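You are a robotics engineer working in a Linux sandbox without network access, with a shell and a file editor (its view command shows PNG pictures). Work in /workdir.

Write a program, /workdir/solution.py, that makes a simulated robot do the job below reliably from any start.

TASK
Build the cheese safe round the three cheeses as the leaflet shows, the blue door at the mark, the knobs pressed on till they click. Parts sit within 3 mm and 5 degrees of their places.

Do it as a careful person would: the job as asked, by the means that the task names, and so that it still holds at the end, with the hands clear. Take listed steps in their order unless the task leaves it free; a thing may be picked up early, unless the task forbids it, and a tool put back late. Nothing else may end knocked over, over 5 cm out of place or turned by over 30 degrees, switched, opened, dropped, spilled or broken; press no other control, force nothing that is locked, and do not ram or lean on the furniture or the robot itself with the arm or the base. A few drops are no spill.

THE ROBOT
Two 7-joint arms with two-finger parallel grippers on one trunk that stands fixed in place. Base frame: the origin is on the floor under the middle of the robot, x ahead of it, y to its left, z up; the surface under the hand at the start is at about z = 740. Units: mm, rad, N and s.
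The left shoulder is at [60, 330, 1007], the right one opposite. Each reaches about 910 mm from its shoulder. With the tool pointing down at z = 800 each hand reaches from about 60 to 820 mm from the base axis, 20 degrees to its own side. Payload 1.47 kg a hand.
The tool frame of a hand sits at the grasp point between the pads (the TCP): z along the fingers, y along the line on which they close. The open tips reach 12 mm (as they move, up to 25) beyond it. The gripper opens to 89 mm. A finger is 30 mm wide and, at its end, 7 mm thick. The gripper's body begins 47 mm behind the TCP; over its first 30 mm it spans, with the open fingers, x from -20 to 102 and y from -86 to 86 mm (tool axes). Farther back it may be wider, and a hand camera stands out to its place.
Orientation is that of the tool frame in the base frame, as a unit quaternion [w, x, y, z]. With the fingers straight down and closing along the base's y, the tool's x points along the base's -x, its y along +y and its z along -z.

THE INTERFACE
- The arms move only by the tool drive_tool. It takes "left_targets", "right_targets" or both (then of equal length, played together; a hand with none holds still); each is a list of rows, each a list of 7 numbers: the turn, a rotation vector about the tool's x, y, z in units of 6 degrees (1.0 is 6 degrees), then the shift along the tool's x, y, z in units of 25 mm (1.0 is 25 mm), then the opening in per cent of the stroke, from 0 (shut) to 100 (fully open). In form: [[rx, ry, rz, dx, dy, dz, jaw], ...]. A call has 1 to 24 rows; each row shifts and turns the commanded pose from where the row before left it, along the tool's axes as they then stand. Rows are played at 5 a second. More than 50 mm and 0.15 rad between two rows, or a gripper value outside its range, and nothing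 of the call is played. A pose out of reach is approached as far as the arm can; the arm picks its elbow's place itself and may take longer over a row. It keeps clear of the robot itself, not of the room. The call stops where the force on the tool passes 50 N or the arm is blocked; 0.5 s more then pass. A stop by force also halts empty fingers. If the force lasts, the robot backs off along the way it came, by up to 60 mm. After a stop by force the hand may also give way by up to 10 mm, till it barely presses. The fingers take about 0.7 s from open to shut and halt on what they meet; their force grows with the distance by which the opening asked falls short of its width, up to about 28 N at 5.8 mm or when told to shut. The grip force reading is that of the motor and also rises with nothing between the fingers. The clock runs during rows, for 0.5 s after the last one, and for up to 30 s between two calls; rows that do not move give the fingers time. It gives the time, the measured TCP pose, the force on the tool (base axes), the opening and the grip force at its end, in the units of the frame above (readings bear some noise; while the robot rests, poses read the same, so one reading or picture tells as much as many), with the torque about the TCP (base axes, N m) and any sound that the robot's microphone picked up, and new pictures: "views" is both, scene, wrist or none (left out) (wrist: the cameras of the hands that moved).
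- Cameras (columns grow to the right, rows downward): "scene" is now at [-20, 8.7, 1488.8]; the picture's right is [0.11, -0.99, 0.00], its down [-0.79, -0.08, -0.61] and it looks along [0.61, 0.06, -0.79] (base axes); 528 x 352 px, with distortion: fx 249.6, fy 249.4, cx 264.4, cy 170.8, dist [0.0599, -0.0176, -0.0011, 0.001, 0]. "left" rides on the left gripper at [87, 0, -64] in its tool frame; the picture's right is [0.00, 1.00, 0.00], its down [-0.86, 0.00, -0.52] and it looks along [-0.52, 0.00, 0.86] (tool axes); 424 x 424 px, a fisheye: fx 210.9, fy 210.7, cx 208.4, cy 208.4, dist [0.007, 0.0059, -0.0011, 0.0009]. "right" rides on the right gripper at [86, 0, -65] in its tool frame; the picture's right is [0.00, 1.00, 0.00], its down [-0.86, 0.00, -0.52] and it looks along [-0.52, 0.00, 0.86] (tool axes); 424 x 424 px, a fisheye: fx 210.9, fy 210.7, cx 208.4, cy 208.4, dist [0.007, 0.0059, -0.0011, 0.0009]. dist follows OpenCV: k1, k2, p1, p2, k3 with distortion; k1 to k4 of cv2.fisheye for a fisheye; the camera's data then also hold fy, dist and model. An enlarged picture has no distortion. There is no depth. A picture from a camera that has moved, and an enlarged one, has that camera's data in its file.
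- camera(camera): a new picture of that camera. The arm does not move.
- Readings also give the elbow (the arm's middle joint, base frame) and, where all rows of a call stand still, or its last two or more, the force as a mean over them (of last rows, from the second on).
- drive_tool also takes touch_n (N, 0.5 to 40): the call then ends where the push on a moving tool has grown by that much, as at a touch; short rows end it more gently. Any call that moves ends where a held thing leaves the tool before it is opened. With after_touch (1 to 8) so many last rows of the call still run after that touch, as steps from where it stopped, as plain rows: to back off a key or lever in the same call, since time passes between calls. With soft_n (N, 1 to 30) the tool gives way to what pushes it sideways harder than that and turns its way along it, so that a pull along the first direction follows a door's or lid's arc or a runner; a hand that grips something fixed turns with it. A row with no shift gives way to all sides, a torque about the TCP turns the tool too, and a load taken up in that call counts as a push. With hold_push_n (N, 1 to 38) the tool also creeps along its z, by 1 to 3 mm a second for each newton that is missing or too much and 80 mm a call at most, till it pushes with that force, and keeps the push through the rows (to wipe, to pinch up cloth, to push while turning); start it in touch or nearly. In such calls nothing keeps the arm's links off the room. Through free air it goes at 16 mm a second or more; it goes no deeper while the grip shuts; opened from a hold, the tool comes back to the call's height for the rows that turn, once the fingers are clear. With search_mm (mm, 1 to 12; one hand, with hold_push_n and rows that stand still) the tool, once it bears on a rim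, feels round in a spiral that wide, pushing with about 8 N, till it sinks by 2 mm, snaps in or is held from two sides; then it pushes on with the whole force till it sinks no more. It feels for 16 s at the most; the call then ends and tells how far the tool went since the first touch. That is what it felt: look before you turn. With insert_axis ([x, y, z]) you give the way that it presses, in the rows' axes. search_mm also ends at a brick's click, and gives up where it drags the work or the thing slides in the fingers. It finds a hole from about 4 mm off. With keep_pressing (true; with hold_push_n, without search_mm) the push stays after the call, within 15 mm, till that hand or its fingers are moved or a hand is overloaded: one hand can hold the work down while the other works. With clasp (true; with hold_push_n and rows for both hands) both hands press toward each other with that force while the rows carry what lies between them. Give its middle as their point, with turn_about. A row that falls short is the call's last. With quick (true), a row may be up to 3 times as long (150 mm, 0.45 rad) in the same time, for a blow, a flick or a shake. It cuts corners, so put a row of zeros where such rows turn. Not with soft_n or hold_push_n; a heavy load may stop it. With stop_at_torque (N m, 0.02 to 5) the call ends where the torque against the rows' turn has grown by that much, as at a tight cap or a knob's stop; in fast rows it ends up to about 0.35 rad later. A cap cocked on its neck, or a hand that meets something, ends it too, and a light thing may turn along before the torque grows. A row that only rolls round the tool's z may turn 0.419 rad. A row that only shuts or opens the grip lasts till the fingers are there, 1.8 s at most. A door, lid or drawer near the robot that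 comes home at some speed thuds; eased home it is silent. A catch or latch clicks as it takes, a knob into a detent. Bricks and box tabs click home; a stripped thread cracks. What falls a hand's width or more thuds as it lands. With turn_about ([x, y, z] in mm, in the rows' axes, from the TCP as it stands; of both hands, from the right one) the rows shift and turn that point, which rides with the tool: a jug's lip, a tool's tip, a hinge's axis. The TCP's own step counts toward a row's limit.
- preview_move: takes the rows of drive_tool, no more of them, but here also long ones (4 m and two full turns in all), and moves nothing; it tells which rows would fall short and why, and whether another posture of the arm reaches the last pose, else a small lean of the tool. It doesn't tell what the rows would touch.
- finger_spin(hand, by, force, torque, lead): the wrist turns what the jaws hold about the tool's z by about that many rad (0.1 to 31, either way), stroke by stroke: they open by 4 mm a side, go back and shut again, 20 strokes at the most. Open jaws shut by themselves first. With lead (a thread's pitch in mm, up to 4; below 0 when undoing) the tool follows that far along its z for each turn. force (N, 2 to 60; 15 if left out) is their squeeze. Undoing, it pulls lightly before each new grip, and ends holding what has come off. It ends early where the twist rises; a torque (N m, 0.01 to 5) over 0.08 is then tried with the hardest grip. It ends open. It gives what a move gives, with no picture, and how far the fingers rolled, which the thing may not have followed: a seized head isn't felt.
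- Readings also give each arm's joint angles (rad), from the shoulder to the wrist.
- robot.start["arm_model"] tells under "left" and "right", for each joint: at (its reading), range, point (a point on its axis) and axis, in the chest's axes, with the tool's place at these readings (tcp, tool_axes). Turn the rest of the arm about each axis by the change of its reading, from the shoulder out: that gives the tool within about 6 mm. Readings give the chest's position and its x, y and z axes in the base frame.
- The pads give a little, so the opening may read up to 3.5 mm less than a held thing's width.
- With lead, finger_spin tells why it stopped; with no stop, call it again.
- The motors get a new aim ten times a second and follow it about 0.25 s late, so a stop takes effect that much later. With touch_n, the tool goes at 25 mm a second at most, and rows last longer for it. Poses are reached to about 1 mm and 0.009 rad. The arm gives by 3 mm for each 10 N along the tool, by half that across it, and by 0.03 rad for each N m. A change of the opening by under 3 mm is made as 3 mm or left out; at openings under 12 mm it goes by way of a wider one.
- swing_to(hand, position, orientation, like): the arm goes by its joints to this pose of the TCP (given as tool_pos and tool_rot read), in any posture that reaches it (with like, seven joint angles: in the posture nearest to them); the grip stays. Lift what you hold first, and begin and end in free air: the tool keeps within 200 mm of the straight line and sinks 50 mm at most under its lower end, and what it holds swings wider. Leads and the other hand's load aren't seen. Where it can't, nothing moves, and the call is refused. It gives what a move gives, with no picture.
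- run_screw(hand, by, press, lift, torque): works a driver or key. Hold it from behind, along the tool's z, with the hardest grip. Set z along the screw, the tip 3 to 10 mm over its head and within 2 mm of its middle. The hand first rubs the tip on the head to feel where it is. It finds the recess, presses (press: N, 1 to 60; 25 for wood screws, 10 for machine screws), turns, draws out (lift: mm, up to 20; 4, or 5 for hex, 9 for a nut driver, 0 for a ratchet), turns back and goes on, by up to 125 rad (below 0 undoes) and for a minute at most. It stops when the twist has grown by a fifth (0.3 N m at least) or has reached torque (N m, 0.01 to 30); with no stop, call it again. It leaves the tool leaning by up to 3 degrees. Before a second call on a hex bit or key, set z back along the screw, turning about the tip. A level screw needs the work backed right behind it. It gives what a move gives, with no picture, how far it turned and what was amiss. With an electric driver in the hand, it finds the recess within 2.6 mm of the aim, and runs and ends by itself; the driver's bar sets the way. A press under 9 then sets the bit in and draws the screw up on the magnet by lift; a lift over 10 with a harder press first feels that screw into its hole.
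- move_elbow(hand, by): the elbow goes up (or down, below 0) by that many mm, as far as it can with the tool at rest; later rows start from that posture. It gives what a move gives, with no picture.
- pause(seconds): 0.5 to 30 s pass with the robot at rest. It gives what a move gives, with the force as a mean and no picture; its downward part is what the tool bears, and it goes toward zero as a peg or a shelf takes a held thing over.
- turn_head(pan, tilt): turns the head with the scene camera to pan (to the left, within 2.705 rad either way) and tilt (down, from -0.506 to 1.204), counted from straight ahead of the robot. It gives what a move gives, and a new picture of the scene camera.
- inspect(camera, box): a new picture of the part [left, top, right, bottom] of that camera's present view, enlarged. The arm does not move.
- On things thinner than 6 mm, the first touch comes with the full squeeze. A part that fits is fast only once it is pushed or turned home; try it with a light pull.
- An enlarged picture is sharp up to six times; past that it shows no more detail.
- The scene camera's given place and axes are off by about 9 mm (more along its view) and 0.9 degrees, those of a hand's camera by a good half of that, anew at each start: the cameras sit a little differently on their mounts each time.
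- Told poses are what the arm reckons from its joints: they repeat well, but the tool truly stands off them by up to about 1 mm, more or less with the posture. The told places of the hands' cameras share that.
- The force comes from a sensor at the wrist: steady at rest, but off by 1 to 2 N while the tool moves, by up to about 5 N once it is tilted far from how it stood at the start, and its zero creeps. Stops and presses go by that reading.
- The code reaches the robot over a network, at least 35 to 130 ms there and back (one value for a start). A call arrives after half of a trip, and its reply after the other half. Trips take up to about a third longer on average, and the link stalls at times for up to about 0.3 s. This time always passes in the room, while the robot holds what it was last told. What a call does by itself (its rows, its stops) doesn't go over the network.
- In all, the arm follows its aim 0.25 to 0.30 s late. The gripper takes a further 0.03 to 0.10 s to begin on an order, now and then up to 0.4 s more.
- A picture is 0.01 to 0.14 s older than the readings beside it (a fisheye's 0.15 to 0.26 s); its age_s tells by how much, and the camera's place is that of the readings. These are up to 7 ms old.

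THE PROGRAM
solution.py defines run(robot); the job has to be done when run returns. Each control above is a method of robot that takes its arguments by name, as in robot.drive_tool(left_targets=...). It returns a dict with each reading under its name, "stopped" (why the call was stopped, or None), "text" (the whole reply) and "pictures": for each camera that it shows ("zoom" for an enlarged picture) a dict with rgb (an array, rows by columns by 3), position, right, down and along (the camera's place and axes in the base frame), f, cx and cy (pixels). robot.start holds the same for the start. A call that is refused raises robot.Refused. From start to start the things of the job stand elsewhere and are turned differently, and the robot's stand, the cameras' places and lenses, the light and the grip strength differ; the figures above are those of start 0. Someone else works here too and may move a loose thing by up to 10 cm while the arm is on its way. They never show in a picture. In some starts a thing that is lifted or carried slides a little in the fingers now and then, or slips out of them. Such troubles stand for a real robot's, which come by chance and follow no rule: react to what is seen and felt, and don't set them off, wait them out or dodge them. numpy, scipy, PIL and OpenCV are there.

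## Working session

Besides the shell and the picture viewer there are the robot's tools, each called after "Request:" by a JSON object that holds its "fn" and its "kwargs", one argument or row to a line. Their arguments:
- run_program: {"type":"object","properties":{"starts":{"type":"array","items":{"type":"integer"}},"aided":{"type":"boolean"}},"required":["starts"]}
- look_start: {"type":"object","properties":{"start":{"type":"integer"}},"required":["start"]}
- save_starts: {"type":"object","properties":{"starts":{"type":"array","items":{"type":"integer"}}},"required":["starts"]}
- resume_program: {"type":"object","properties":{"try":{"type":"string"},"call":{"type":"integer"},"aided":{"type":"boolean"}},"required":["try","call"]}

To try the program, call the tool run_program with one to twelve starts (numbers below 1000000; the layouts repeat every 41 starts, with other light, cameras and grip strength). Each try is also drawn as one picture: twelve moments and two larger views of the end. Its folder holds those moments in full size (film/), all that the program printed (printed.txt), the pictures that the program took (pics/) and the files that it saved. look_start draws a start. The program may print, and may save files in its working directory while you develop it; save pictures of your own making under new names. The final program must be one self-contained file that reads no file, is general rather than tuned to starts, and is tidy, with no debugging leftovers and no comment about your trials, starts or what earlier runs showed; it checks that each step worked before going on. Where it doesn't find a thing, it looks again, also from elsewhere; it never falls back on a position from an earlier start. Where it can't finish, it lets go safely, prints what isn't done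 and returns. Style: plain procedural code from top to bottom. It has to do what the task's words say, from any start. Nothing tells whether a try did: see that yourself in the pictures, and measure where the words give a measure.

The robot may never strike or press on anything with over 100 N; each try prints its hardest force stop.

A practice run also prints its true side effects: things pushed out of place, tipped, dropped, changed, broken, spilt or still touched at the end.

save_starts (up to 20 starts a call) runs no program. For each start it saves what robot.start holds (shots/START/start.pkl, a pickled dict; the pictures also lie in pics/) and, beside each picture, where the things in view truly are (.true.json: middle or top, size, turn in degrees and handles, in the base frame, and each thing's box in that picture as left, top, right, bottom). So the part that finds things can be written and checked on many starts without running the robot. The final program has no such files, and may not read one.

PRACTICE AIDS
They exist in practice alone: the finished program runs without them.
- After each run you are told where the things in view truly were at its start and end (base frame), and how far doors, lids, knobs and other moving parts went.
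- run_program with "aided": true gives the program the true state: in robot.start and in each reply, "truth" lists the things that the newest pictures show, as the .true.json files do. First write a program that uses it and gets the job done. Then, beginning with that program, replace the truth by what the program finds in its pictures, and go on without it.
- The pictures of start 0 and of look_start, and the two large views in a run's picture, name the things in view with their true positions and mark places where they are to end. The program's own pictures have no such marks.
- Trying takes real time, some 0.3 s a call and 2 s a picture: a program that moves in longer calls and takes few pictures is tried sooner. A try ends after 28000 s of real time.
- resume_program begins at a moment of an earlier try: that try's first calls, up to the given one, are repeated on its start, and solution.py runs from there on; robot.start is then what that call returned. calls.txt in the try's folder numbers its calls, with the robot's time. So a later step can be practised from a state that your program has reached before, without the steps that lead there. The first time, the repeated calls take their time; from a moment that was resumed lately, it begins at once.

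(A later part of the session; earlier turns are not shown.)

```bash
cd /workdir; cat src/a_head.py src/b_kit.py src/c_vision.py
```

```text
"""Build the cheese safe: base, cheeses, posts, gauze panels, roof, knobs, door.

Lengths are in mm and angles in degrees; poses are 4 x 4 matrices in the base frame of the robot.
"""
import itertools

import cv2
import numpy as np
from scipy.optimize import least_squares
from scipy.spatial.transform import Rotation
from scipy.stats import theilslopes

TABLE = 740.0
TOP = (240, 930, -660, 630)   # the part of the table that is searched: x and y, from and to
TURNS = np.arange(-180, 180, 4)
SHOULDER = {"left": np.array([60.0, 330.0, 1007.0]), "right": np.array([60.0, -330.0, 1007.0])}
UPPER_ARM, FOREARM, WRIST_OFFSET, HAND_LENGTH = 297.7, 351.2, 76.0, 246.7
STROKE = 88.9
SLIDING_ROOM = 15.0           # kept free under a carried thing, in case it slides in the fingers

link = {}     # the robot, its newest readings and the cameras' lenses
jaw = {}      # commanded opening of each hand
mount = {}    # measured error of each camera's place, as a twist
things = {}   # name -> pose of everything on the table
seat = {}     # name -> the rack or base that a thing stands in
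load = {}     # hand -> name of the thing it holds, and its pose in the tool's axes
fallen = set()   # what has slipped out of the fingers and has not been taken up again
fitted = []   # the parts that have been put in and checked


class Trouble(Exception):
    """A step did not work."""


# ---------------------------------------------------------------- geometry

def twist(values):
    """Pose from a shift and a rotation vector."""
    pose = np.eye(4)
    pose[:3, 3] = values[:3]
    pose[:3, :3] = cv2.Rodrigues(np.radians(np.array(values[3:], float)))[0]
    return pose


def untwist(pose):
    return np.r_[pose[:3, 3], np.degrees(Rotation.from_matrix(pose[:3, :3]).as_rotvec())]


def frame(x=0.0, y=0.0, z=0.0, yaw=0.0):
    return twist([x, y, z, 0, 0, yaw])


def pitch(angle):
    return twist([0, 0, 0, 0, angle, 0])


def inv(pose):
    return np.linalg.inv(pose)


def apply(pose, points):
    return np.asarray(points, float) @ pose[:3, :3].T + pose[:3, 3]


def yaw_of(pose):
    return np.degrees(np.arctan2(pose[..., 1, 0], pose[..., 0, 0]))


def wrap(angle):
    return (angle + 180.0) % 360.0 - 180.0


def raised(pose, height):
    return frame(z=height) @ pose


def upright(pose, z):
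    return frame(pose[0, 3], pose[1, 3], z, yaw_of(pose))


def apart(one, other):
    return float(np.linalg.norm(one[:2, 3] - other[:2, 3]))


def between(start, end, share):
    return start @ twist(untwist(inv(start) @ end) * share)


def ramp(value, zero, one):
    return np.clip((value - zero) / (one - zero), 0.0, 1.0)


def grip(x=0.0, y=0.0, z=0.0, yaw=0.0, tilt=0.0):
    """Tool pointing down with its camera on the side `yaw`; a positive tilt lifts the camera."""
    return frame(x, y, z, yaw) @ pitch(-tilt) @ np.diag([1.0, -1.0, -1.0, 1.0])


def box(x0, x1, y0, y1, z0, z1):
    return np.array([[x0, y0, z0], [x1, y1, z1]], float)


def polygon(corners, z):
    points = [(x, y, z) for x, y in corners]
    return list(zip(points, points[1:] + points[:1]))


def rectangle(x, y, half_x, half_y, z):
    return polygon([(x + half_x * a, y + half_y * b) for a, b in ((-1, -1), (1, -1), (1, 1), (-1, 1))], z)


def prism(corners, z0, z1):
    return polygon(corners, z0) + polygon(corners, z1) + [((x, y, z0), (x, y, z1)) for x, y in corners]


def cuboid(solid):
    (x0, y0, z0), (x1, y1, z1) = solid
    return prism([(x0, y0), (x1, y0), (x1, y1), (x0, y1)], z0, z1)


def hole(edges):
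    return [(end, start) for start, end in edges]


def circle(x, y, radius, z, count=16):
    turns = np.arange(count) * 2 * np.pi / count
    return np.c_[x + radius * np.cos(turns), y + radius * np.sin(turns), np.full(count, float(z))]


def hoop(x, y, radius, z, count=16):
    return polygon(circle(x, y, radius, z, count)[:, :2], z)


def lattice(xs, ys, zs):
    return np.array(list(itertools.product(xs, ys, zs)), float)


def skin(solids, gap):
    """Points spread over the faces of boxes."""
    points = []
    for solid in solids:
        grid = lattice(*[np.linspace(a, b, int(np.ceil((b - a) / gap)) + 1) for a, b in solid.T])
        points.append(grid[((grid == solid[0]) | (grid == solid[1])).any(1)])
    return np.vstack(points)


def distance_to(points, solids):
    """Signed distance of each point from the nearest of the (pose, box) solids."""
    nearest = np.full(np.shape(points)[:-1], 1000.0)
    for pose, solid in solids:
        out = np.abs((points - pose[:3, 3]) @ pose[:3, :3] - solid.mean(0)) - (solid[1] - solid[0]) / 2
        nearest = np.minimum(nearest, np.linalg.norm(np.maximum(out, 0), axis=-1) + np.minimum(out.max(-1), 0))
    return nearest


# ---------------------------------------------------------------- the kit
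# Each shape has its origin under its middle (a post: at its shoulder). The door side is -y.

BASE_TOP, POST_TOP, PIN_TOP, TENON = 30.0, 130.0, 151.0, 16.0
HALF_PANEL, PANEL_TOP, DOOR_FRAME, DOOR_TOP, HALF_BLOCK = 72.4, 128.0, 147.0, 166.0, 26.0
ROOF_TOP, HANDLE_TOP, CHEESE_TOP, KNOB_TOP = 10.0, 34.0, 36.0, 21.0
CHEESES, POSTS, PANELS, KNOBS = (["%s %d" % (kind, index + 1) for index in range(count)]
                                 for kind, count in (("cheese", 3), ("post", 4), ("panel", 3), ("knob", 4)))
RINGS = [(0.0, 31.5), (-36.4, -31.5), (36.4, -31.5)]
CORNERS = [(-80, -80, 0), (80, -80, 90), (80, 80, 180), (-80, 80, -90)]
PIN = (-4.0, -4.0)
POST_OUTLINE = [(-12, -12), (12, -12), (12, -3.6), (7, -3.6), (7, 3.6), (12, 3.6), (12, 12),
                (3.6, 12), (3.6, 7), (-3.6, 7), (-3.6, 12), (-12, 12)]
SLOTS = (-63, -21, 21, 63)
RACKED = {"post rack": {name: frame(x, 0, 24) for name, x in zip(POSTS, (-90, -30, 30, 90))},
          "panel rack": {name: frame(0, y, 6) for name, y in zip(PANELS + ["door"], SLOTS)}}

SOLIDS = {
    "base": [box(-105, 105, -105, 105, 0, BASE_TOP)],
    "cheese": [box(-25, 25, -10, 10, 0, CHEESE_TOP), box(-10, 10, -25, 25, 0, CHEESE_TOP),
               box(-19, 19, -19, 19, 0, CHEESE_TOP)],
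    "post": [box(-12, 12, -12, 12, 0, POST_TOP), box(-8, 0, -8, 0, POST_TOP, PIN_TOP), box(-7, 7, -7, 7, -TENON, 0)],
    "panel": [box(-HALF_PANEL, HALF_PANEL, -3, 3, 0, PANEL_TOP)],
    "door": [box(-HALF_PANEL, HALF_PANEL, -3, 3, 0, DOOR_FRAME),
             box(-HALF_BLOCK, HALF_BLOCK, -7, 7, DOOR_FRAME, DOOR_TOP)],
    "roof": [box(-105, 105, -105, 105, 0, ROOF_TOP), box(-35, 35, -7, 7, ROOF_TOP, HANDLE_TOP)],
    "knob": [box(-9, 9, -9, 9, 0, KNOB_TOP)],
    "post rack": [box(-120, 120, -30, 30, 0, 24)],
    "panel rack": [box(-85.9, 85.9, -79.8, 79.8, 0, 28)],
    "leaflet": [box(-215, 215, 0, 130, 0, 100), box(-215, 215, 20, 130, 100, 200), box(-215, 215, 40, 130, 200, 310)],
}

EDGES = {
    "base": rectangle(0, 0, 105, 105, BASE_TOP) + hole(rectangle(0, -96.3, 34.9, 5.8, BASE_TOP))
    + hole([edge for x, y, _ in CORNERS for edge in rectangle(x, y, 7.4, 7.4, BASE_TOP)]),
    "post": [apply(frame(yaw=turn), edge) for turn in (0, 90, 180, 270)
             for edge in polygon([(12, 3.6), (12, 12), (3.6, 12)], POST_TOP)[:2]],
    "post rack": cuboid(SOLIDS["post rack"][0]),
    "panel rack": cuboid(SOLIDS["panel rack"][0]) + [edge for y in SLOTS for edge in rectangle(0, y, 74, 3.5, 28)],
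    "panel": rectangle(0, 0, HALF_PANEL, 3, PANEL_TOP),
    "door": rectangle(0, 0, HALF_PANEL, 3, DOOR_FRAME) + cuboid(SOLIDS["door"][0])[8:],
    "roof": rectangle(0, 0, 105, 105, ROOF_TOP) + rectangle(0, 0, 105, 105, 0) + hole(rectangle(0, -80, 73.6, 4.3, ROOF_TOP))
    + hole([edge for x, y, _ in CORNERS for edge in hoop(1.05 * x, 1.05 * y, 4.6, ROOF_TOP, 12)]),
}

GROOVE = polygon([(12, -3.6), (7, -3.6), (7, 3.6), (12, 3.6)], POST_TOP)[:3]
HELD_EDGES = {"post": prism(POST_OUTLINE, 0, POST_TOP), "panel": cuboid(SOLIDS["panel"][0]),
              "door": cuboid(SOLIDS["door"][0])}
LIT = ("base", "post", "panel", "roof")
ROUND = {"cheese": [(22, 0), (25, 6), (25, 30), (22, 36)],
         "knob": [(4.3, 0), (8.9, 0), (9.4, 0.5), (9.4, 15.7), (4, 21)]}
LEANS = {"cheese": (0, 7, 90), "knob": (0, 90, 135, 180)}   # how they can come to rest; 7 is with one side on a ring

SPAN = np.linspace(-95, 95, 7)
PATCHES = {
    "base": [("wood", 1.0, np.vstack([lattice([-97, 97], SPAN, [BASE_TOP]), lattice([-50, 50], [-97, 97], [BASE_TOP])])),
             ("wood", -0.5, np.vstack([lattice([-125, 125], SPAN, [15]), lattice(SPAN, [-125, 125], [15])])),
             ("blue", 0.6, lattice([-29, -24, 24, 29], [-97], [BASE_TOP])),
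             ("dark", 0.6, lattice([-82, -78, 78, 82], [-82, -78, 78, 82], [BASE_TOP])),
             ("dark", 0.4, np.vstack([circle(x, y, 29, BASE_TOP + 3, 8) for x, y in RINGS]))],
    "roof": [("wood", 1.0, np.vstack([lattice(SPAN, [-97, -60, 60, 97], [ROOF_TOP]),
                                      lattice([-97, 97], [-30, 0, 30], [ROOF_TOP])])),
             ("wood", -0.5, np.vstack([lattice([-115, 115], SPAN, [ROOF_TOP]), lattice(SPAN, [-120, 120], [ROOF_TOP])])),
             ("dark", 0.7, lattice([-28, -14, 0, 14, 28], [0], [16, 28])),
             ("wood", -0.5, lattice(np.linspace(-65, 65, 7), [-80], [ROOF_TOP]))],
    "cheese": [("warm", 0.7, np.vstack([circle(0, 0, 22, 4, 8), circle(0, 0, 22, 33, 8)])),
               ("wood", 0.5, circle(0, 0, 15, 36, 8)), ("yellow", 0.3, circle(0, 0, 20, 8, 8)),
               ("warm", -1.8, circle(0, 0, 46, 18))],
    "knob": [("dark", 1.0, np.vstack([circle(0, 0, 6, 3, 6), circle(0, 0, 6, 16, 6)])),
             ("dark", -1.5, circle(0, 0, 23, 10)), ("covered", -0.5, circle(0, 0, 23, 10))],
    "post": [("wood", 1.0, lattice([-7, 7], [-7, 7], [30, 80, 128]))],
    "panel": [("wood", 1.0, np.vstack([lattice(np.linspace(-68, 68, 7), [0], [124]), lattice([-67, 67], [0], [60, 90])]))],
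    "door": [("blue", 1.0, np.vstack([lattice(np.linspace(-68, 68, 7), [0], [140]), lattice([-18, 0, 18], [0], [160])]))],
    "post rack": [("dark", 1.0, lattice(np.linspace(-116, 116, 9), [-27, 27], [2, 24])),
                  ("dark", -0.5, np.vstack([lattice([-60, 0, 60], [-38, 38], [0, 24]), lattice([-128, 128], [0], [0, 24])]))],
    "panel rack": [("dark", 1.0, skin([box(-82, 82, -75, 75, 28, 28)], 42)),
                   ("dark", -0.5, lattice([-102, 102], [-60, 0, 60], [12]))],
    "leaflet": [("white", 1.0, lattice(np.linspace(-200, 200, 11), [8], [12])),
                ("white", 0.5, lattice([-200, 0, 200], [30], [100])),
                ("white", -1.0, np.vstack([lattice(np.linspace(-200, 200, 9), [-12], [0]),
                                           lattice([-222, 222], [8], [12])]))],
}
ON_WOOD = {"cheese": [("yellow", 1.0, np.vstack([circle(0, 0, 18, 6, 8), circle(0, 0, 18, 18, 8)])),
                      ("yellow", -1.0, circle(0, 0, 46, 18))],
           "knob": PATCHES["knob"][:2]}
LEAST_SCORE = {"base": 0.55, "roof": 0.6, "post rack": 0.5, "panel rack": 0.45, "leaflet": 0.5, "cheese": 0.66, "knob": 0.5}
LARGE = ["base", "roof", "post rack", "panel rack", "leaflet"]


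def kind_of(name):
    return name.rstrip(" 0123456789")


def lean_of(pose):
    return np.degrees(np.arccos(np.clip(pose[2, 2], -1, 1)))


def resting(kind, lean):
    """Pose of a cheese or knob that rests over the origin with its top leant toward +x."""
    pose = pitch(lean) @ frame(z=-ROUND[kind][-1][1] / 2)
    return raised(pose, -apply(pose, [(radius, 0, z) for radius, z in ROUND[kind]])[:, 2].min())


def lying(name):
    return lean_of(things[name]) > 45


def footing(name):
    """The upright pose under the middle of a thing, also if it has toppled."""
    return things[name] @ inv(resting(kind_of(name), lean_of(things[name]))) if lying(name) else things[name]


def solids_of(names):
    return [(things[name], solid) for name in names for solid in SOLIDS[kind_of(name)]]


def all_but(*names):
    return solids_of([name for name in things if name not in names])


def finger_reach(opening):
    """How far the finger tips stand beyond the tool point."""
    return np.sqrt(55.0 ** 2 - (opening / 2 - 8.6) ** 2) - 30.0


def hand_solids(opening):
    half, tip = opening / 2, finger_reach(opening)
    solids = [box(-30, 30, -53, 53, -150, -49), box(-52, -30, -20, 20, -120, -70), box(-45, 45, -45, 45, -280, -140)]
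    for y0, y1, z0, z1, x in ((half, half + 7, tip - 10, tip, 15), (half, half + 11, tip - 46, tip - 10, 15),
                              (half / 2 + 3, half + 22, tip - 56, tip - 46, 14),
                              (half / 2 + 3, half + 38, tip - 64, tip - 56, 10),
                              (half / 2 + 3, 60 + 0.31 * opening, tip - 90, tip - 64, 10)):
        solids += [box(-x, x, y0, y1, z0, z1), box(-x, x, -y1, -y0, z0, z1)]
    return solids


CAMERA_SOLIDS = [box(72, 103, -12, 12, -90, -50), box(30, 75, -6, 6, -125, -80)]


# ---------------------------------------------------------------- seeing

def picture(raw, camera):
    told = np.eye(4)
    told[:3] = np.array([raw["right"], raw["down"], raw["along"], raw["position"]], float).T
    told[:3, :3] = Rotation.from_matrix(told[:3, :3]).as_matrix()
    hand = camera if camera in SHOULDER else link["at work"]
    hidden_by = [(tool(hand), solid + [[-0.5], [0.5]]) for solid in hand_solids(opening(hand))]
    soft = cv2.GaussianBlur(np.asarray(raw["rgb"], np.float32), (0, 0), 0.7)
    return dict(raw, camera=camera, told=told, soft=soft, hidden_by=hidden_by)


def eye_of(pic):
    return pic["told"] @ twist(mount[pic["camera"]])


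def project(lens, eye, points):
    local = apply(inv(eye), points)
    k = lens.get("dist")
    if lens.get("model") == "fisheye":
        radius = np.hypot(local[..., 0], local[..., 1]) + 1e-9
        angle = np.arctan2(radius, local[..., 2])
        flat = local[..., :2] * (angle * np.polyval([k[3], k[2], k[1], k[0], 1], angle ** 2) / radius)[..., None]
    else:
        flat = local[..., :2] / np.maximum(local[..., 2:], 1e-3)
        if k is not None:
            square = np.minimum((flat ** 2).sum(-1, keepdims=True), 3.0)
            flat = flat * np.polyval([k[4], k[1], k[0], 1], square)
    return flat * [lens["f"], lens.get("fy", lens["f"])] + [lens["cx"] - 0.5, lens["cy"] - 0.5]


def in_picture(pic, pixels, border=2):
    rows, columns = pic["soft"].shape[:2]
    return ((pixels > border) & (pixels < [columns - 1 - border, rows - 1 - border])).all(-1)


def sample(image, pixels):
    pixels = pixels.astype(np.float32)
    return cv2.remap(image, pixels[..., 0], pixels[..., 1], cv2.INTER_LINEAR, borderMode=cv2.BORDER_REPLICATE)


def hidden(points, eye, solids):
    """Which points lie behind one of the solids."""
    result = np.zeros(len(points), bool)
    for pose, solid in solids:
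        back = inv(pose)
        start = apply(back, points)
        way = apply(back, eye[:3, 3]) - start + 1e-9
        low, high = (solid[0] + 0.1 - start) / way, (solid[1] - 0.1 - start) / way
        result |= np.maximum(np.minimum(low, high).max(1), 0) < np.minimum(np.maximum(low, high).min(1), 1)
    return result


def colours(pic):
    """Maps from 0 to 1 of the kit's colours, judged against the green of the table."""
    if "colours" not in pic:
        tone = np.log(pic["soft"] + 8.0)
        green = (tone[..., 1] - tone[..., 0] > 0.13) & (tone[..., 1] - tone[..., 2] > 0.1) & (tone[..., 1] > 3.8)
        if green.mean() > 0.02:
            link["green", pic["camera"]] = np.median(tone[green], 0)
        tone = tone - link.get(("green", pic["camera"]), np.log([98.0, 133.0, 100.0]))
        red, blue, light = tone[..., 0] - tone[..., 1], tone[..., 2] - tone[..., 1], tone[..., 1]
        warm = ramp(red, 0.2, 0.34) * ramp(red - blue, 0.25, 0.4)
        wood = warm * ramp(light, -0.25, -0.05) * ramp(red, 0.8, 0.65)
        green = ramp(red, 0.25, 0.12) * ramp(blue, 0.3, 0.18) * ramp(light, -1.1, -0.8)
        maps = {"green": green, "covered": 1 - green, "warm": warm, "wood": wood, "dark": (warm - wood) * ramp(red, 0.4, 0.55),
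                "yellow": warm * ramp(blue, -0.12, -0.22) * ramp(light, -0.5, -0.3) * ramp(red, 0.7, 0.6),
                "blue": ramp(blue - red, 0.25, 0.45) * ramp(blue, 0.25, 0.4),
                "white": ramp(red, 0.12, 0.22) * ramp(blue, 0.08, 0.18) * ramp(light, 0.0, 0.2)}
        pic["colours"] = {name: image.astype(np.float32) for name, image in maps.items()}
    return pic["colours"]


def plan_view(pics, colour, xs, ys, z):
    """One colour as seen on a level plane; later pictures cover earlier ones."""
    points = np.stack(np.meshgrid(xs, ys, [z], indexing="ij"), -1)[:, :, 0]
    layer = np.zeros(points.shape[:2], np.float32)
    for pic in pics:
        pixels = project(pic, eye_of(pic), points)
        layer = np.where(in_picture(pic, pixels), sample(colours(pic)[colour], pixels), layer)
    return layer


def spot(pics, patches, area, yaws=(0.0,), count=1, gap=3.0, z=TABLE, known=()):
    """The best places (score, pose) within an area for a pattern of coloured patches. A patch with a weight
    below zero counts against a place. Where one of the known solids is seen, the pictures tell nothing."""
    pad = int(max(np.abs(points[:, :2]).sum(1).max() for _, _, points in patches) / gap) + 2
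    xs, ys = (np.arange(low - pad * gap, high + (pad + 1) * gap, gap) for low, high in (area[:2], area[2:]))
    rows, columns, grid = len(xs) - 2 * pad, len(ys) - 2 * pad, lattice(xs, ys, [z])
    layers, padded, eye = {}, [(pose, solid + [[-4], [4]]) for pose, solid in known], eye_of(pics[0])
    for colour, against, height in {(colour, weight < 0, up) for colour, weight, points in patches for up in points[:, 2]}:
        layer, rays = plan_view(pics, colour, xs, ys, z + height), grid + [0, 0, height] - eye[:3, 3]
        ends = eye[:3, 3] + rays * (z + 5 - eye[2, 3]) / rays[:, 2:]
        layer[hidden(ends, eye, padded).reshape(layer.shape)] = 0.0 if against else 0.4
        layers[colour, against, height] = layer
    best, best_yaw = np.full((rows, columns), -9.0), np.zeros((rows, columns))
    for yaw in yaws:
        score = np.zeros((rows, columns), np.float32)
        for colour, weight, points in patches:
            cells = np.rint(apply(frame(yaw=yaw), points)[:, :2] / gap).astype(int) + pad
            for (i, j), height in zip(cells, points[:, 2]):
                score += layers[colour, weight < 0, height][i:i + rows, j:j + columns] * np.float32(weight / len(points))
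        score = cv2.GaussianBlur(score, (0, 0), 0.7)
        best_yaw[score > best] = yaw
        best = np.maximum(best, score)
    best /= sum(weight for _, weight, _ in patches if weight > 0)
    size = min(np.linalg.norm(points[:, :2], axis=1).max() for _, _, points in patches)
    found = []
    for _ in range(count):
        i, j = np.unravel_index(best.argmax(), best.shape)
        found.append((float(best[i, j]), frame(xs[i + pad], ys[j + pad], z, best_yaw[i, j])))
        best[np.hypot(*np.ogrid[-i:rows - i, -j:columns - j]) * gap < 1.5 * size + 8] = -9.0
    return found


def outline(pic, kind, pose, edges, others):
    """Visible points along the edges of a shape, in its own axes, each with its edge's direction."""
    if edges is not None:
        return points_along(pic, pose, edges, others + [(pose, solid) for solid in SOLIDS[kind]])
    rim = np.vstack([circle(0, 0, radius, z, 48) for radius, z in ROUND[kind]])
    rim = rim[cv2.convexHull(project(pic, eye_of(pic), apply(pose, rim)).astype(np.float32), returnPoints=False)[:, 0]]
    level = apply(inv(pose), eye_of(pic)[:3, 3])[2]
    end = [] if 0 < level < ROUND[kind][-1][1] else hoop(0, 0, *ROUND[kind][0 if level <= 0 else -1], 32)
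    return points_along(pic, pose, list(zip(rim, np.roll(rim, 1, 0))) + end, others)


def points_along(pic, pose, edges, solids):
    eye, edges = eye_of(pic), np.array(edges, float)
    lengths = np.linalg.norm(edges[:, 1] - edges[:, 0], axis=1)
    counts = np.clip(lengths / 1.2, 1, 10 + lengths / 8).astype(int)
    which = np.repeat(np.arange(len(edges)), counts)
    share = np.concatenate([(np.arange(count) + 1.0) / (count + 1) for count in counts])
    way = (edges[:, 1] - edges[:, 0])[which]
    points = edges[which, 0] + share[:, None] * way
    world = apply(pose, points)
    seen = in_picture(pic, project(pic, eye, world), 4) & ~hidden(world, eye, solids + pic["hidden_by"])
    return points[seen], (way / lengths[which, None])[seen]


def edge_profiles(pic, pose, points, ways, reach, lit=False):
    """Pixels and normals of edge points, and the contrast at each half pixel along the normals.
    With `lit`, an edge counts in full only if its left side is the lighter one."""
    eye = eye_of(pic)
    pixels = project(pic, eye, apply(pose, points))
    along = project(pic, eye, apply(pose, points + 0.1 * ways)) - pixels
    along /= np.linalg.norm(along, axis=1, keepdims=True) + 1e-12
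    normals = along[:, ::-1] * [1, -1]
    line = pixels[:, None] + np.arange(-2 * reach - 1, 2 * reach + 2)[None, :, None] * normals[:, None] / 2
    tone = sum(sample(pic["soft"], line + side * along[:, None]) for side in (-1.5, 0, 1.5)) / 360
    step = tone[:, 2:] - tone[:, :-2]
    return pixels, normals, np.linalg.norm(step, axis=2) * np.where(lit & (step[..., 0] < 0), 0.03, 1.0)


def sensitivity(pic, pose, points, normals):
    """How far each edge point moves across its edge, in pixels, per mm or degree of the shape."""
    eye = eye_of(pic)
    pixels = project(pic, eye, apply(pose, points))
    return np.stack([((project(pic, eye, apply(pose @ twist(step), points)) - pixels) * normals).sum(1) / 0.01
                     for step in 0.01 * np.eye(6)], 1)


def edge_matches(pic, pose, points, ways, reach, lit):
    """Edge points with the pixel and normal of the edge found next to each."""
    pixels, normals, contrast = edge_profiles(pic, pose, points, ways, reach, lit)
    peak = (contrast[:, 1:-1] >= contrast[:, :-2]) & (contrast[:, 1:-1] > contrast[:, 2:])
    nearness = np.exp(-(np.arange(1 - 2 * reach, 2 * reach) / (1.5 * reach)) ** 2)
    strength = contrast[:, 1:-1] * peak
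    index, rows = (np.sqrt(strength) * nearness).argmax(1), np.arange(len(points))
    before, middle, after = (contrast[rows, index + shift] for shift in range(3))
    offset = (index + 1 - 2 * reach + 0.5 * (before - after) / np.minimum(before - 2 * middle + after, -1e-6)) / 2
    good = strength[rows, index] > 0.025
    return points[good], (pixels + offset[:, None] * normals)[good], normals[good]


def fit(pics, kind, pose, span, slack=None, edges=None, others=(), pivot=np.eye(4)):
    """Lay a shape's edges on the pictures. It is searched within `span` (a twist about `pivot`), then eased
    in within `slack`. Gives the pose and the share of its visible edges that was found."""
    lit = edges is None and kind in LIT
    edges = EDGES.get(kind) if edges is None else edges
    span = np.array(span, float)
    free = np.flatnonzero(span)
    slack = span if slack is None else np.array(slack, float)

    def views(at):
        shapes = [(pic, *outline(pic, kind, at @ inv(pivot), edges, list(others))) for pic in pics]
        return [(pic, apply(inv(pivot), points), ways @ pivot[:3, :3]) for pic, points, ways in shapes if len(points)]

    pose = pose @ pivot
    for scale, steps in ((1.0, 21), (0.2, 11)):
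        tries = np.zeros((steps ** len(free), 6))
        tries[:, free] = list(itertools.product(*[np.linspace(-scale, scale, steps) * span[i] for i in free]))
        score, toll = np.zeros(len(tries)), 0.015 * ((tries[:, free] / span[free]) ** 2).sum(1)
        for pic, points, ways in views(pose):
            moves = sensitivity(pic, pose, points, edge_profiles(pic, pose, points, ways, 1)[1])
            far = np.abs(moves) @ span * scale
            reach = int(min(far.max(), 150)) + 3
            contrast = edge_profiles(pic, pose, points, ways, reach, lit)[2]
            width = max(0.7, np.median(far) / (steps - 1))
            contrast = cv2.dilate(contrast / (contrast + 0.1), np.ones((1, 2 * int(width) + 1), np.uint8))
            contrast = cv2.GaussianBlur(contrast, (0, 0), width, sigmaY=0.01)
            for row, move in zip(contrast, moves):
                score += row[np.clip(np.rint(2 * (tries @ move + reach)).astype(int), 0, len(row) - 1)] - toll
        pose = pose @ twist(tries[score.argmax()])
    start, share = pose, 0.0
    for reach in (4, 3, 2, 2):
        rows, misses, total = [np.zeros((0, 6))], [np.zeros(0)], 0
        for pic, points, ways in views(pose):
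            total += len(points)
            points, pixels, normals = edge_matches(pic, pose, points, ways, reach, lit)
            rows.append(sensitivity(pic, pose, points, normals))
            misses.append(((pixels - project(pic, eye_of(pic), apply(pose, points))) * normals).sum(1))
        allowed = np.clip(0.5 * np.linalg.norm(np.vstack(rows)[:, :3], axis=1), 1.0, 2.0)
        rows, misses = np.vstack(rows) * slack, np.concatenate(misses)
        if len(misses) < 12:
            return pose @ inv(pivot), 0.0
        moved, step = untwist(inv(start) @ pose) / np.maximum(slack, 1e-3) * (slack > 0), np.zeros(6)
        for _ in range(6):
            weights = 1 / (1 + ((misses - rows @ step) / (0.2 * reach)) ** 2) ** 2
            step = np.linalg.solve((rows.T * weights) @ rows + np.eye(6), (rows.T * weights) @ misses - moved)
        pose = pose @ twist(step * slack)
        share = np.count_nonzero(np.abs(misses - rows @ step) < allowed) / total
    return pose @ inv(pivot), share


def turned_by_grooves(pic, pose):
    """A post's pose, turned by quarters so that its grooves lie where the picture shows them.
    A groove on the far side shows less plainly than one that faces the camera."""
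    turns, grooved = [pose @ frame(yaw=turn) for turn in (0, 90, 180, 270)], []
    for turn in turns:
        points, ways = points_along(pic, turn, GROOVE, [])
        contrast = edge_profiles(pic, turn, points, ways, 2, True)[2].max(1) if len(points) else np.zeros(1)
        facing = np.cos(np.arctan2(*apply(inv(turn), eye_of(pic)[:3, 3])[1::-1]))
        grooved.append(np.mean(contrast / (contrast + 0.1)) - 0.12 * facing)
    return turns[np.argmax(grooved + np.roll(grooved, -1))]
```

```bash
cd /workdir; cat src/d_motion.py; cat src/z_run.py
```

```text
# ---------------------------------------------------------------- moving

def call(command, **arguments):
    try:
        reply = getattr(link["robot"], command)(**arguments)
    except link["robot"].Refused as refusal:
        raise Trouble("the robot refused: %s" % refusal)
    link["now"].update(reply)
    link["heard"] += " ".join(line for line in reply["text"].splitlines() if line.startswith("heard"))
    return reply


def tool(hand):
    pose = frame(*link["now"][hand + "_tool_pos"])
    pose[:3, :3] = Rotation.from_quat(np.roll(link["now"][hand + "_tool_rot"], -1)).as_matrix()
    return pose


def opening(hand):
    return link["now"][hand + "_gripper_width"]


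def force(hand):
    return np.array(link["now"][hand + "_contact_force"], float)


def wrist_of(hand, pose):
    return pose[..., :3, 3] - HAND_LENGTH * pose[..., :3, 2] - SHOULDER[hand]


def heading(hand, pose):
    wrist = wrist_of(hand, pose)
    return np.degrees(np.arctan2(wrist[..., 1], wrist[..., 0]))


def wrist_turn(hand, pose):
    return wrap(yaw_of(pose) - heading(hand, pose))


def spare_reach(hand, pose):
    wrist = wrist_of(hand, pose)
    along = (wrist * pose[..., :3, 2]).sum(-1)
    return UPPER_ARM + FOREARM - np.hypot(along, np.sqrt((wrist ** 2).sum(-1) - along ** 2) - WRIST_OFFSET)


def within_reach(hand, pose, spare=6.0):
    """The pose, drawn level toward the shoulder as far as the arm needs."""
    inward = frame(yaw=heading(hand, pose))[:3, 0]
    for _ in range(8):
        pose = frame(*inward * min(spare_reach(hand, pose) - spare, 0.0)) @ pose
    return pose


def swing(hand, pose):
    """Go by the joints to a pose, in the plain posture with the elbow up."""
    wrist, side = wrist_of(hand, pose), np.sign(SHOULDER[hand][1])
    out = np.hypot(*wrist[:2]) - WRIST_OFFSET
    span, lean = np.hypot(out, wrist[2]), np.arctan2(out, wrist[2])
    upper = lean - np.arccos((UPPER_ARM ** 2 + span ** 2 - FOREARM ** 2) / (2 * UPPER_ARM * span)) - 0.177
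    fore = lean + np.arccos((FOREARM ** 2 + span ** 2 - UPPER_ARM ** 2) / (2 * FOREARM * span)) + 0.223
    like = [-side * np.radians(heading(hand, pose)), upper, 0.0, fore - upper, 0.0, np.pi - fore,
            side * np.radians(wrist_turn(hand, pose))]
    call("swing_to", hand=hand, position=pose[:3, 3].tolist(), like=[float(angle) for angle in like],
         orientation=np.roll(Rotation.from_matrix(pose[:3, :3]).as_quat(), 1).tolist())


def drive(hand, poses, pace=40.0, **options):
    """Take the tool from where it stands through the poses, `pace` mm a row. Tells why it stopped, if it did."""
    rows, here = [], tool(hand)
    for pose in poses:
        whole = untwist(inv(here) @ pose)
        count = int(max(np.linalg.norm(whole[:3]) / pace, np.linalg.norm(whole[3:]) / min(8.4, pace / 2))) + 1
        marks = [between(here, pose, index / count) for index in range(count + 1)]
        for before, after in zip(marks, marks[1:]):
            step = untwist(inv(before) @ after)
            rows.append(np.r_[step[3:] / 6, step[:3] / 25, np.clip(100 * jaw[hand] / STROKE, 0, 100)].tolist())
        here = pose
    for first in range(0, len(rows), 24):
        stopped = call("drive_tool", **{hand + "_targets": rows[first:first + 24]}, **options)["stopped"]
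        check_load(hand, stopped)
        if stopped:
            return stopped
    return None


def empty(hand, kind):
    """Whether the fingers have closed farther than a thing of some kind would let them."""
    return opening(hand) < max(HANDLING[kind][0] - 4.5, jaw[hand] + 0.9)


def check_load(hand, stopped):
    """Notice if the held thing has left the fingers. Right over a seat, it is likely to have fallen into that;
    anywhere else it has to be searched for."""
    if hand not in load:
        return
    name, held = load[hand]
    if empty(hand, kind_of(name)) or "left the tool" in (stopped or ""):
        link["fell"] = tool(hand) @ held
        for place, holder in (link["taken from"], link["bound for"]):
            if holder and name != "roof" and apart(link["fell"], place) < 8:
                things[name], seat[name] = place, holder
        del load[hand]
        fallen.add(name)
        raise Trouble("the %s slipped out of the fingers" % kind_of(name))


def rise(hand, height, pace=20.0, **options):
    return drive(hand, [raised(tool(hand), height)], pace, **options)


def set_jaw(hand, width):
    jaw[hand] = width
    drive(hand, [tool(hand)])


def hand_points(width):
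    return skin(hand_solids(width) + CAMERA_SOLIDS, 14.0)


def body_of(hand):
    """Points on the hand and on what it holds, in the tool's axes."""
    if hand not in load:
        return np.vstack([hand_points(opening(hand)), hand_points(jaw[hand])])
    name, held = load[hand]
    return np.vstack([hand_points(opening(hand)), apply(held, skin(SOLIDS[kind_of(name)], 12.0))])


def room_for(body, pose, solids):
    """How far points that ride with the tool stay from the solids and from all below them, up to 60 mm."""
    points, room = apply(pose, body), 60.0
    for place, solid in solids:
        middle, size = apply(place, solid.mean(0)), np.abs(place[:3, :3]) @ (solid[1] - solid[0]) / 2
        near = points[(points[:, 2] < middle[2] + size[2] + room) & (np.abs(points - middle)[:, :2] < size[:2] + room).all(1)]
        room = np.min(distance_to(np.maximum(near, [-np.inf, -np.inf, middle[2]]), [(place, solid)]), initial=room)
    return float(room)


def column(hand, pose, height):
    """Poses from one straight up to a height, bent toward the shoulder where the arm ends."""
    spare = min(6.0, spare_reach(hand, pose))
    return [within_reach(hand, raised(pose, up), spare)
            for up in np.linspace(0, height - pose[2, 3], int((height - pose[2, 3]) / 38) + 2)]


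def crossing(hand, start, end):
    """Poses between two, turning the way that the wrist allows."""
    turn = wrist_turn(hand, end) - wrist_turn(hand, start) + heading(hand, end) - heading(hand, start)
    count = int(max(np.linalg.norm(end[:3, 3] - start[:3, 3]) / 38, abs(turn) / 7.5)) + 1
    unturned = end.copy()
    unturned[:3, :3] = frame(yaw=-turn)[:3, :3] @ end[:3, :3]
    poses = [between(start, unturned, index / count) for index in range(count + 1)]
    for index, pose in enumerate(poses):
        pose[:3, :3] = frame(yaw=turn * index / count)[:3, :3] @ pose[:3, :3]
    return [within_reach(hand, pose, min(6.0, spare_reach(hand, start), spare_reach(hand, end))) for pose in poses]


def distinct(poses):
    return [pose for before, pose in zip(poses, poses[1:]) if not np.allclose(before, pose, atol=1e-3)]


def travel(hand, goal):
    """Go to a pose by the lowest way that is clear of everything, feeling the way down where it is narrow."""
    start, body, solids = tool(hand), body_of(hand), all_but()
    at_ends = min(room_for(body, start, solids), room_for(body, goal, solids))
    ways = []
    for height in max(start[2, 3], goal[2, 3]) + np.array([0, 20, 45, 75, 110, 150, 200, 260, 320]):
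        up, down = column(hand, start, height), column(hand, goal, height)[::-1]
        across = crossing(hand, up[-1], down[0])
        short = len(across) <= 3 and height == max(start[2, 3], goal[2, 3])
        overhead = min(room_for(body, pose, solids) for pose in across) - (min(at_ends - 1, 20) if short else 20)
        spare = min(overhead, min(room_for(body, pose, solids) for pose in up + down) - min(at_ends - 1, 8), 0)
        ways.append((spare, min(overhead - SLIDING_ROOM * (hand in load and not short), 0), up + across, down))
        if ways[-1][:2] == (0, 0) or height > 1150:
            break
    spare, _, over, down = max(ways, key=lambda way: way[:2])
    if spare < -6 or room_for(body, goal, solids) < 0:
        raise Trouble("no clear way for the %s hand" % hand)
    roomy = len(list(itertools.takewhile(lambda pose: room_for(body, pose, solids) > 11, down[1:]))) + 1
    pace = 25.0 if hand in load and load[hand][0] in KNOBS else 40.0
    if (drive(hand, distinct([start] + over + down[:roomy]), pace) or drive(hand, distinct(down[roomy - 1:]), touch_n=8.0)
            or np.linalg.norm(tool(hand)[:3, 3] - goal[:3, 3]) > 8):
        raise Trouble("the %s hand was stopped on its way" % hand)


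def park_pose(hand):
    side = np.sign(SHOULDER[hand][1])
    return grip(300, 500 * side, 1100, 90 * side)


def twisted(hand):
    """Whether the arm has wound itself far from the plain posture."""
    return abs(link["now"][hand + "_joint angles"][2]) > 1.4


def park(hand):
    """Take the hand out of the way, and unwind the arm there."""
    try:
        travel(hand, park_pose(hand))
    except Trouble:
        if room_for(body_of(hand), raised(tool(hand), -50), all_but()) < 30:
            raise
    swing(hand, park_pose(hand))


# ---------------------------------------------------------------- the job

def search(pics):
    """Find all that is missing: in the head's pictures first, then from the hands, also behind the safe."""
    survey(pics)
    x, y = things["base"][:2, 3]
    for hand, side in (("right", -1), ("left", 1)):
        for view in ((x + 90, y + 60 * side), (430, 330 * side), (560, 150 * side), (480, -80 * side)):
            if missing():
                take_turn(hand)
                hover(hand, grip(*view, TABLE, heading(hand, grip(*view, TABLE))), 290)
                survey([look(hand)])
    if missing():
        raise Trouble("the %s is not seen" % kind_of(missing()[0]))


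def find_kit():
    """Find everything on the table, and learn from the base how the cameras sit."""
    for hand in SHOULDER:
        swing(hand, park_pose(hand))
    things.clear()
    pics = overview()
    survey(pics)
    if "base" not in things:
        raise Trouble("the base is not seen")
    take_turn("right")
    register_head(pics)
    find_edge(pics)
    for name in loose(list(things)):
        if name != "base":
            forget(name)
    search(pics)
    for name in ("roof", *RACKED):
        refine(pics, name)


def place_base():
    """Slide the base to where both hands reach it well, with what is in its way set aside."""
    for _ in range(6):
        path = choose_site()
        for name in in_the_way(path):
            goal = free_place("right", name, things[name], path)
            set_down(pick_up([name], goal, ("right",)), goal)
        if len(path) > 1:
            slide_base(path)
        if apart(things["base"], path[-1]) < 12 and abs(wrap(yaw_of(things["base"]) - yaw_of(path[-1]))) < 6:
            return
    raise Trouble("the base does not slide to its place")


def install(names, put, place):
    """Take one of some like parts and put it into a place on the base."""
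    goal = things["base"] @ place
    link["bound for"] = goal, "base"
    waiting = [name for name in names if name in things and name not in fitted]
    misplaced = [name for name in waiting if seat.get(name) == "base"]
    hand = link["at work"]
    if hand not in load:
        hand = pick_up(misplaced or waiting, goal, HANDS[kind_of(names[0])])
    name, _ = load[hand]
    put(hand, place)
    fitted.append(name)


def install_roof():
    if not load and "roof" in things and things["roof"][2, 3] < TABLE + 100:
        inspect_safe("right")
    install(["roof"], put_roof, PLACES["roof"][0])


def clear_hand():
    """Put away what is held, and take the hand out of the way."""
    hand = link["at work"]
    if hand in load:
        name, _ = load[hand]
        if kind_of(name) in ROUND:
            set_down(hand, free_place(hand, name, tool(hand), [things["base"]]))
        else:
            set_down(hand, *link["home", name])
    park(hand)


def look_again():
    """See from the head whether the large things are still in their places, and find what is missing."""
    clear_hand()
    pics = overview()
    for name in loose(["base", "roof", "post rack", "panel rack"]):
        shown = top_of_safe() if name == "base" else name
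        if name not in fallen and fit_large(pics[1:], shown)[1] < 0.6 and follow(pics, name):
            refine(pics, shown)
    search(pics)


def persist(step, *arguments):
    """Do a step. After a mishap, look afresh and try again; a thing still in the hand gets a second try first."""
    for attempt in range(9):
        try:
            if attempt and step is not find_kit and not (load and attempt % 2 and step is not place_base):
                look_again()
            return step(*arguments)
        except Trouble as trouble:
            reason = trouble
    raise reason


def far_first(kind):
    return sorted(PLACES[kind], key=lambda place: -apart(things["base"] @ place, frame(*SHOULDER["left"])))


def build():
    persist(find_kit)
    persist(place_base)
    for names, put in ((CHEESES, put_cheese), (POSTS, put_post), (PANELS, put_panel)):
        for place in far_first(kind_of(names[0])):
            persist(install, names, put, place)
    persist(install_roof)
    for place in far_first("knob"):
        persist(install, KNOBS, put_knob, place)
        persist(press, fitted[-1])
    persist(install, ["door"], put_door, PLACES["door"][0])


def run(robot):
    wake(robot)
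    try:
        build()
    except Trouble as trouble:
        left = [name for name in CHEESES + POSTS + PANELS + ["roof"] + KNOBS + ["door"] if name not in fitted]
        print("Stopped because %s. Not done: %s." % (trouble, ", ".join(left)))
    try:
        clear_hand()
    except Trouble as trouble:
        print("The hand is not clear: %s." % trouble)
```

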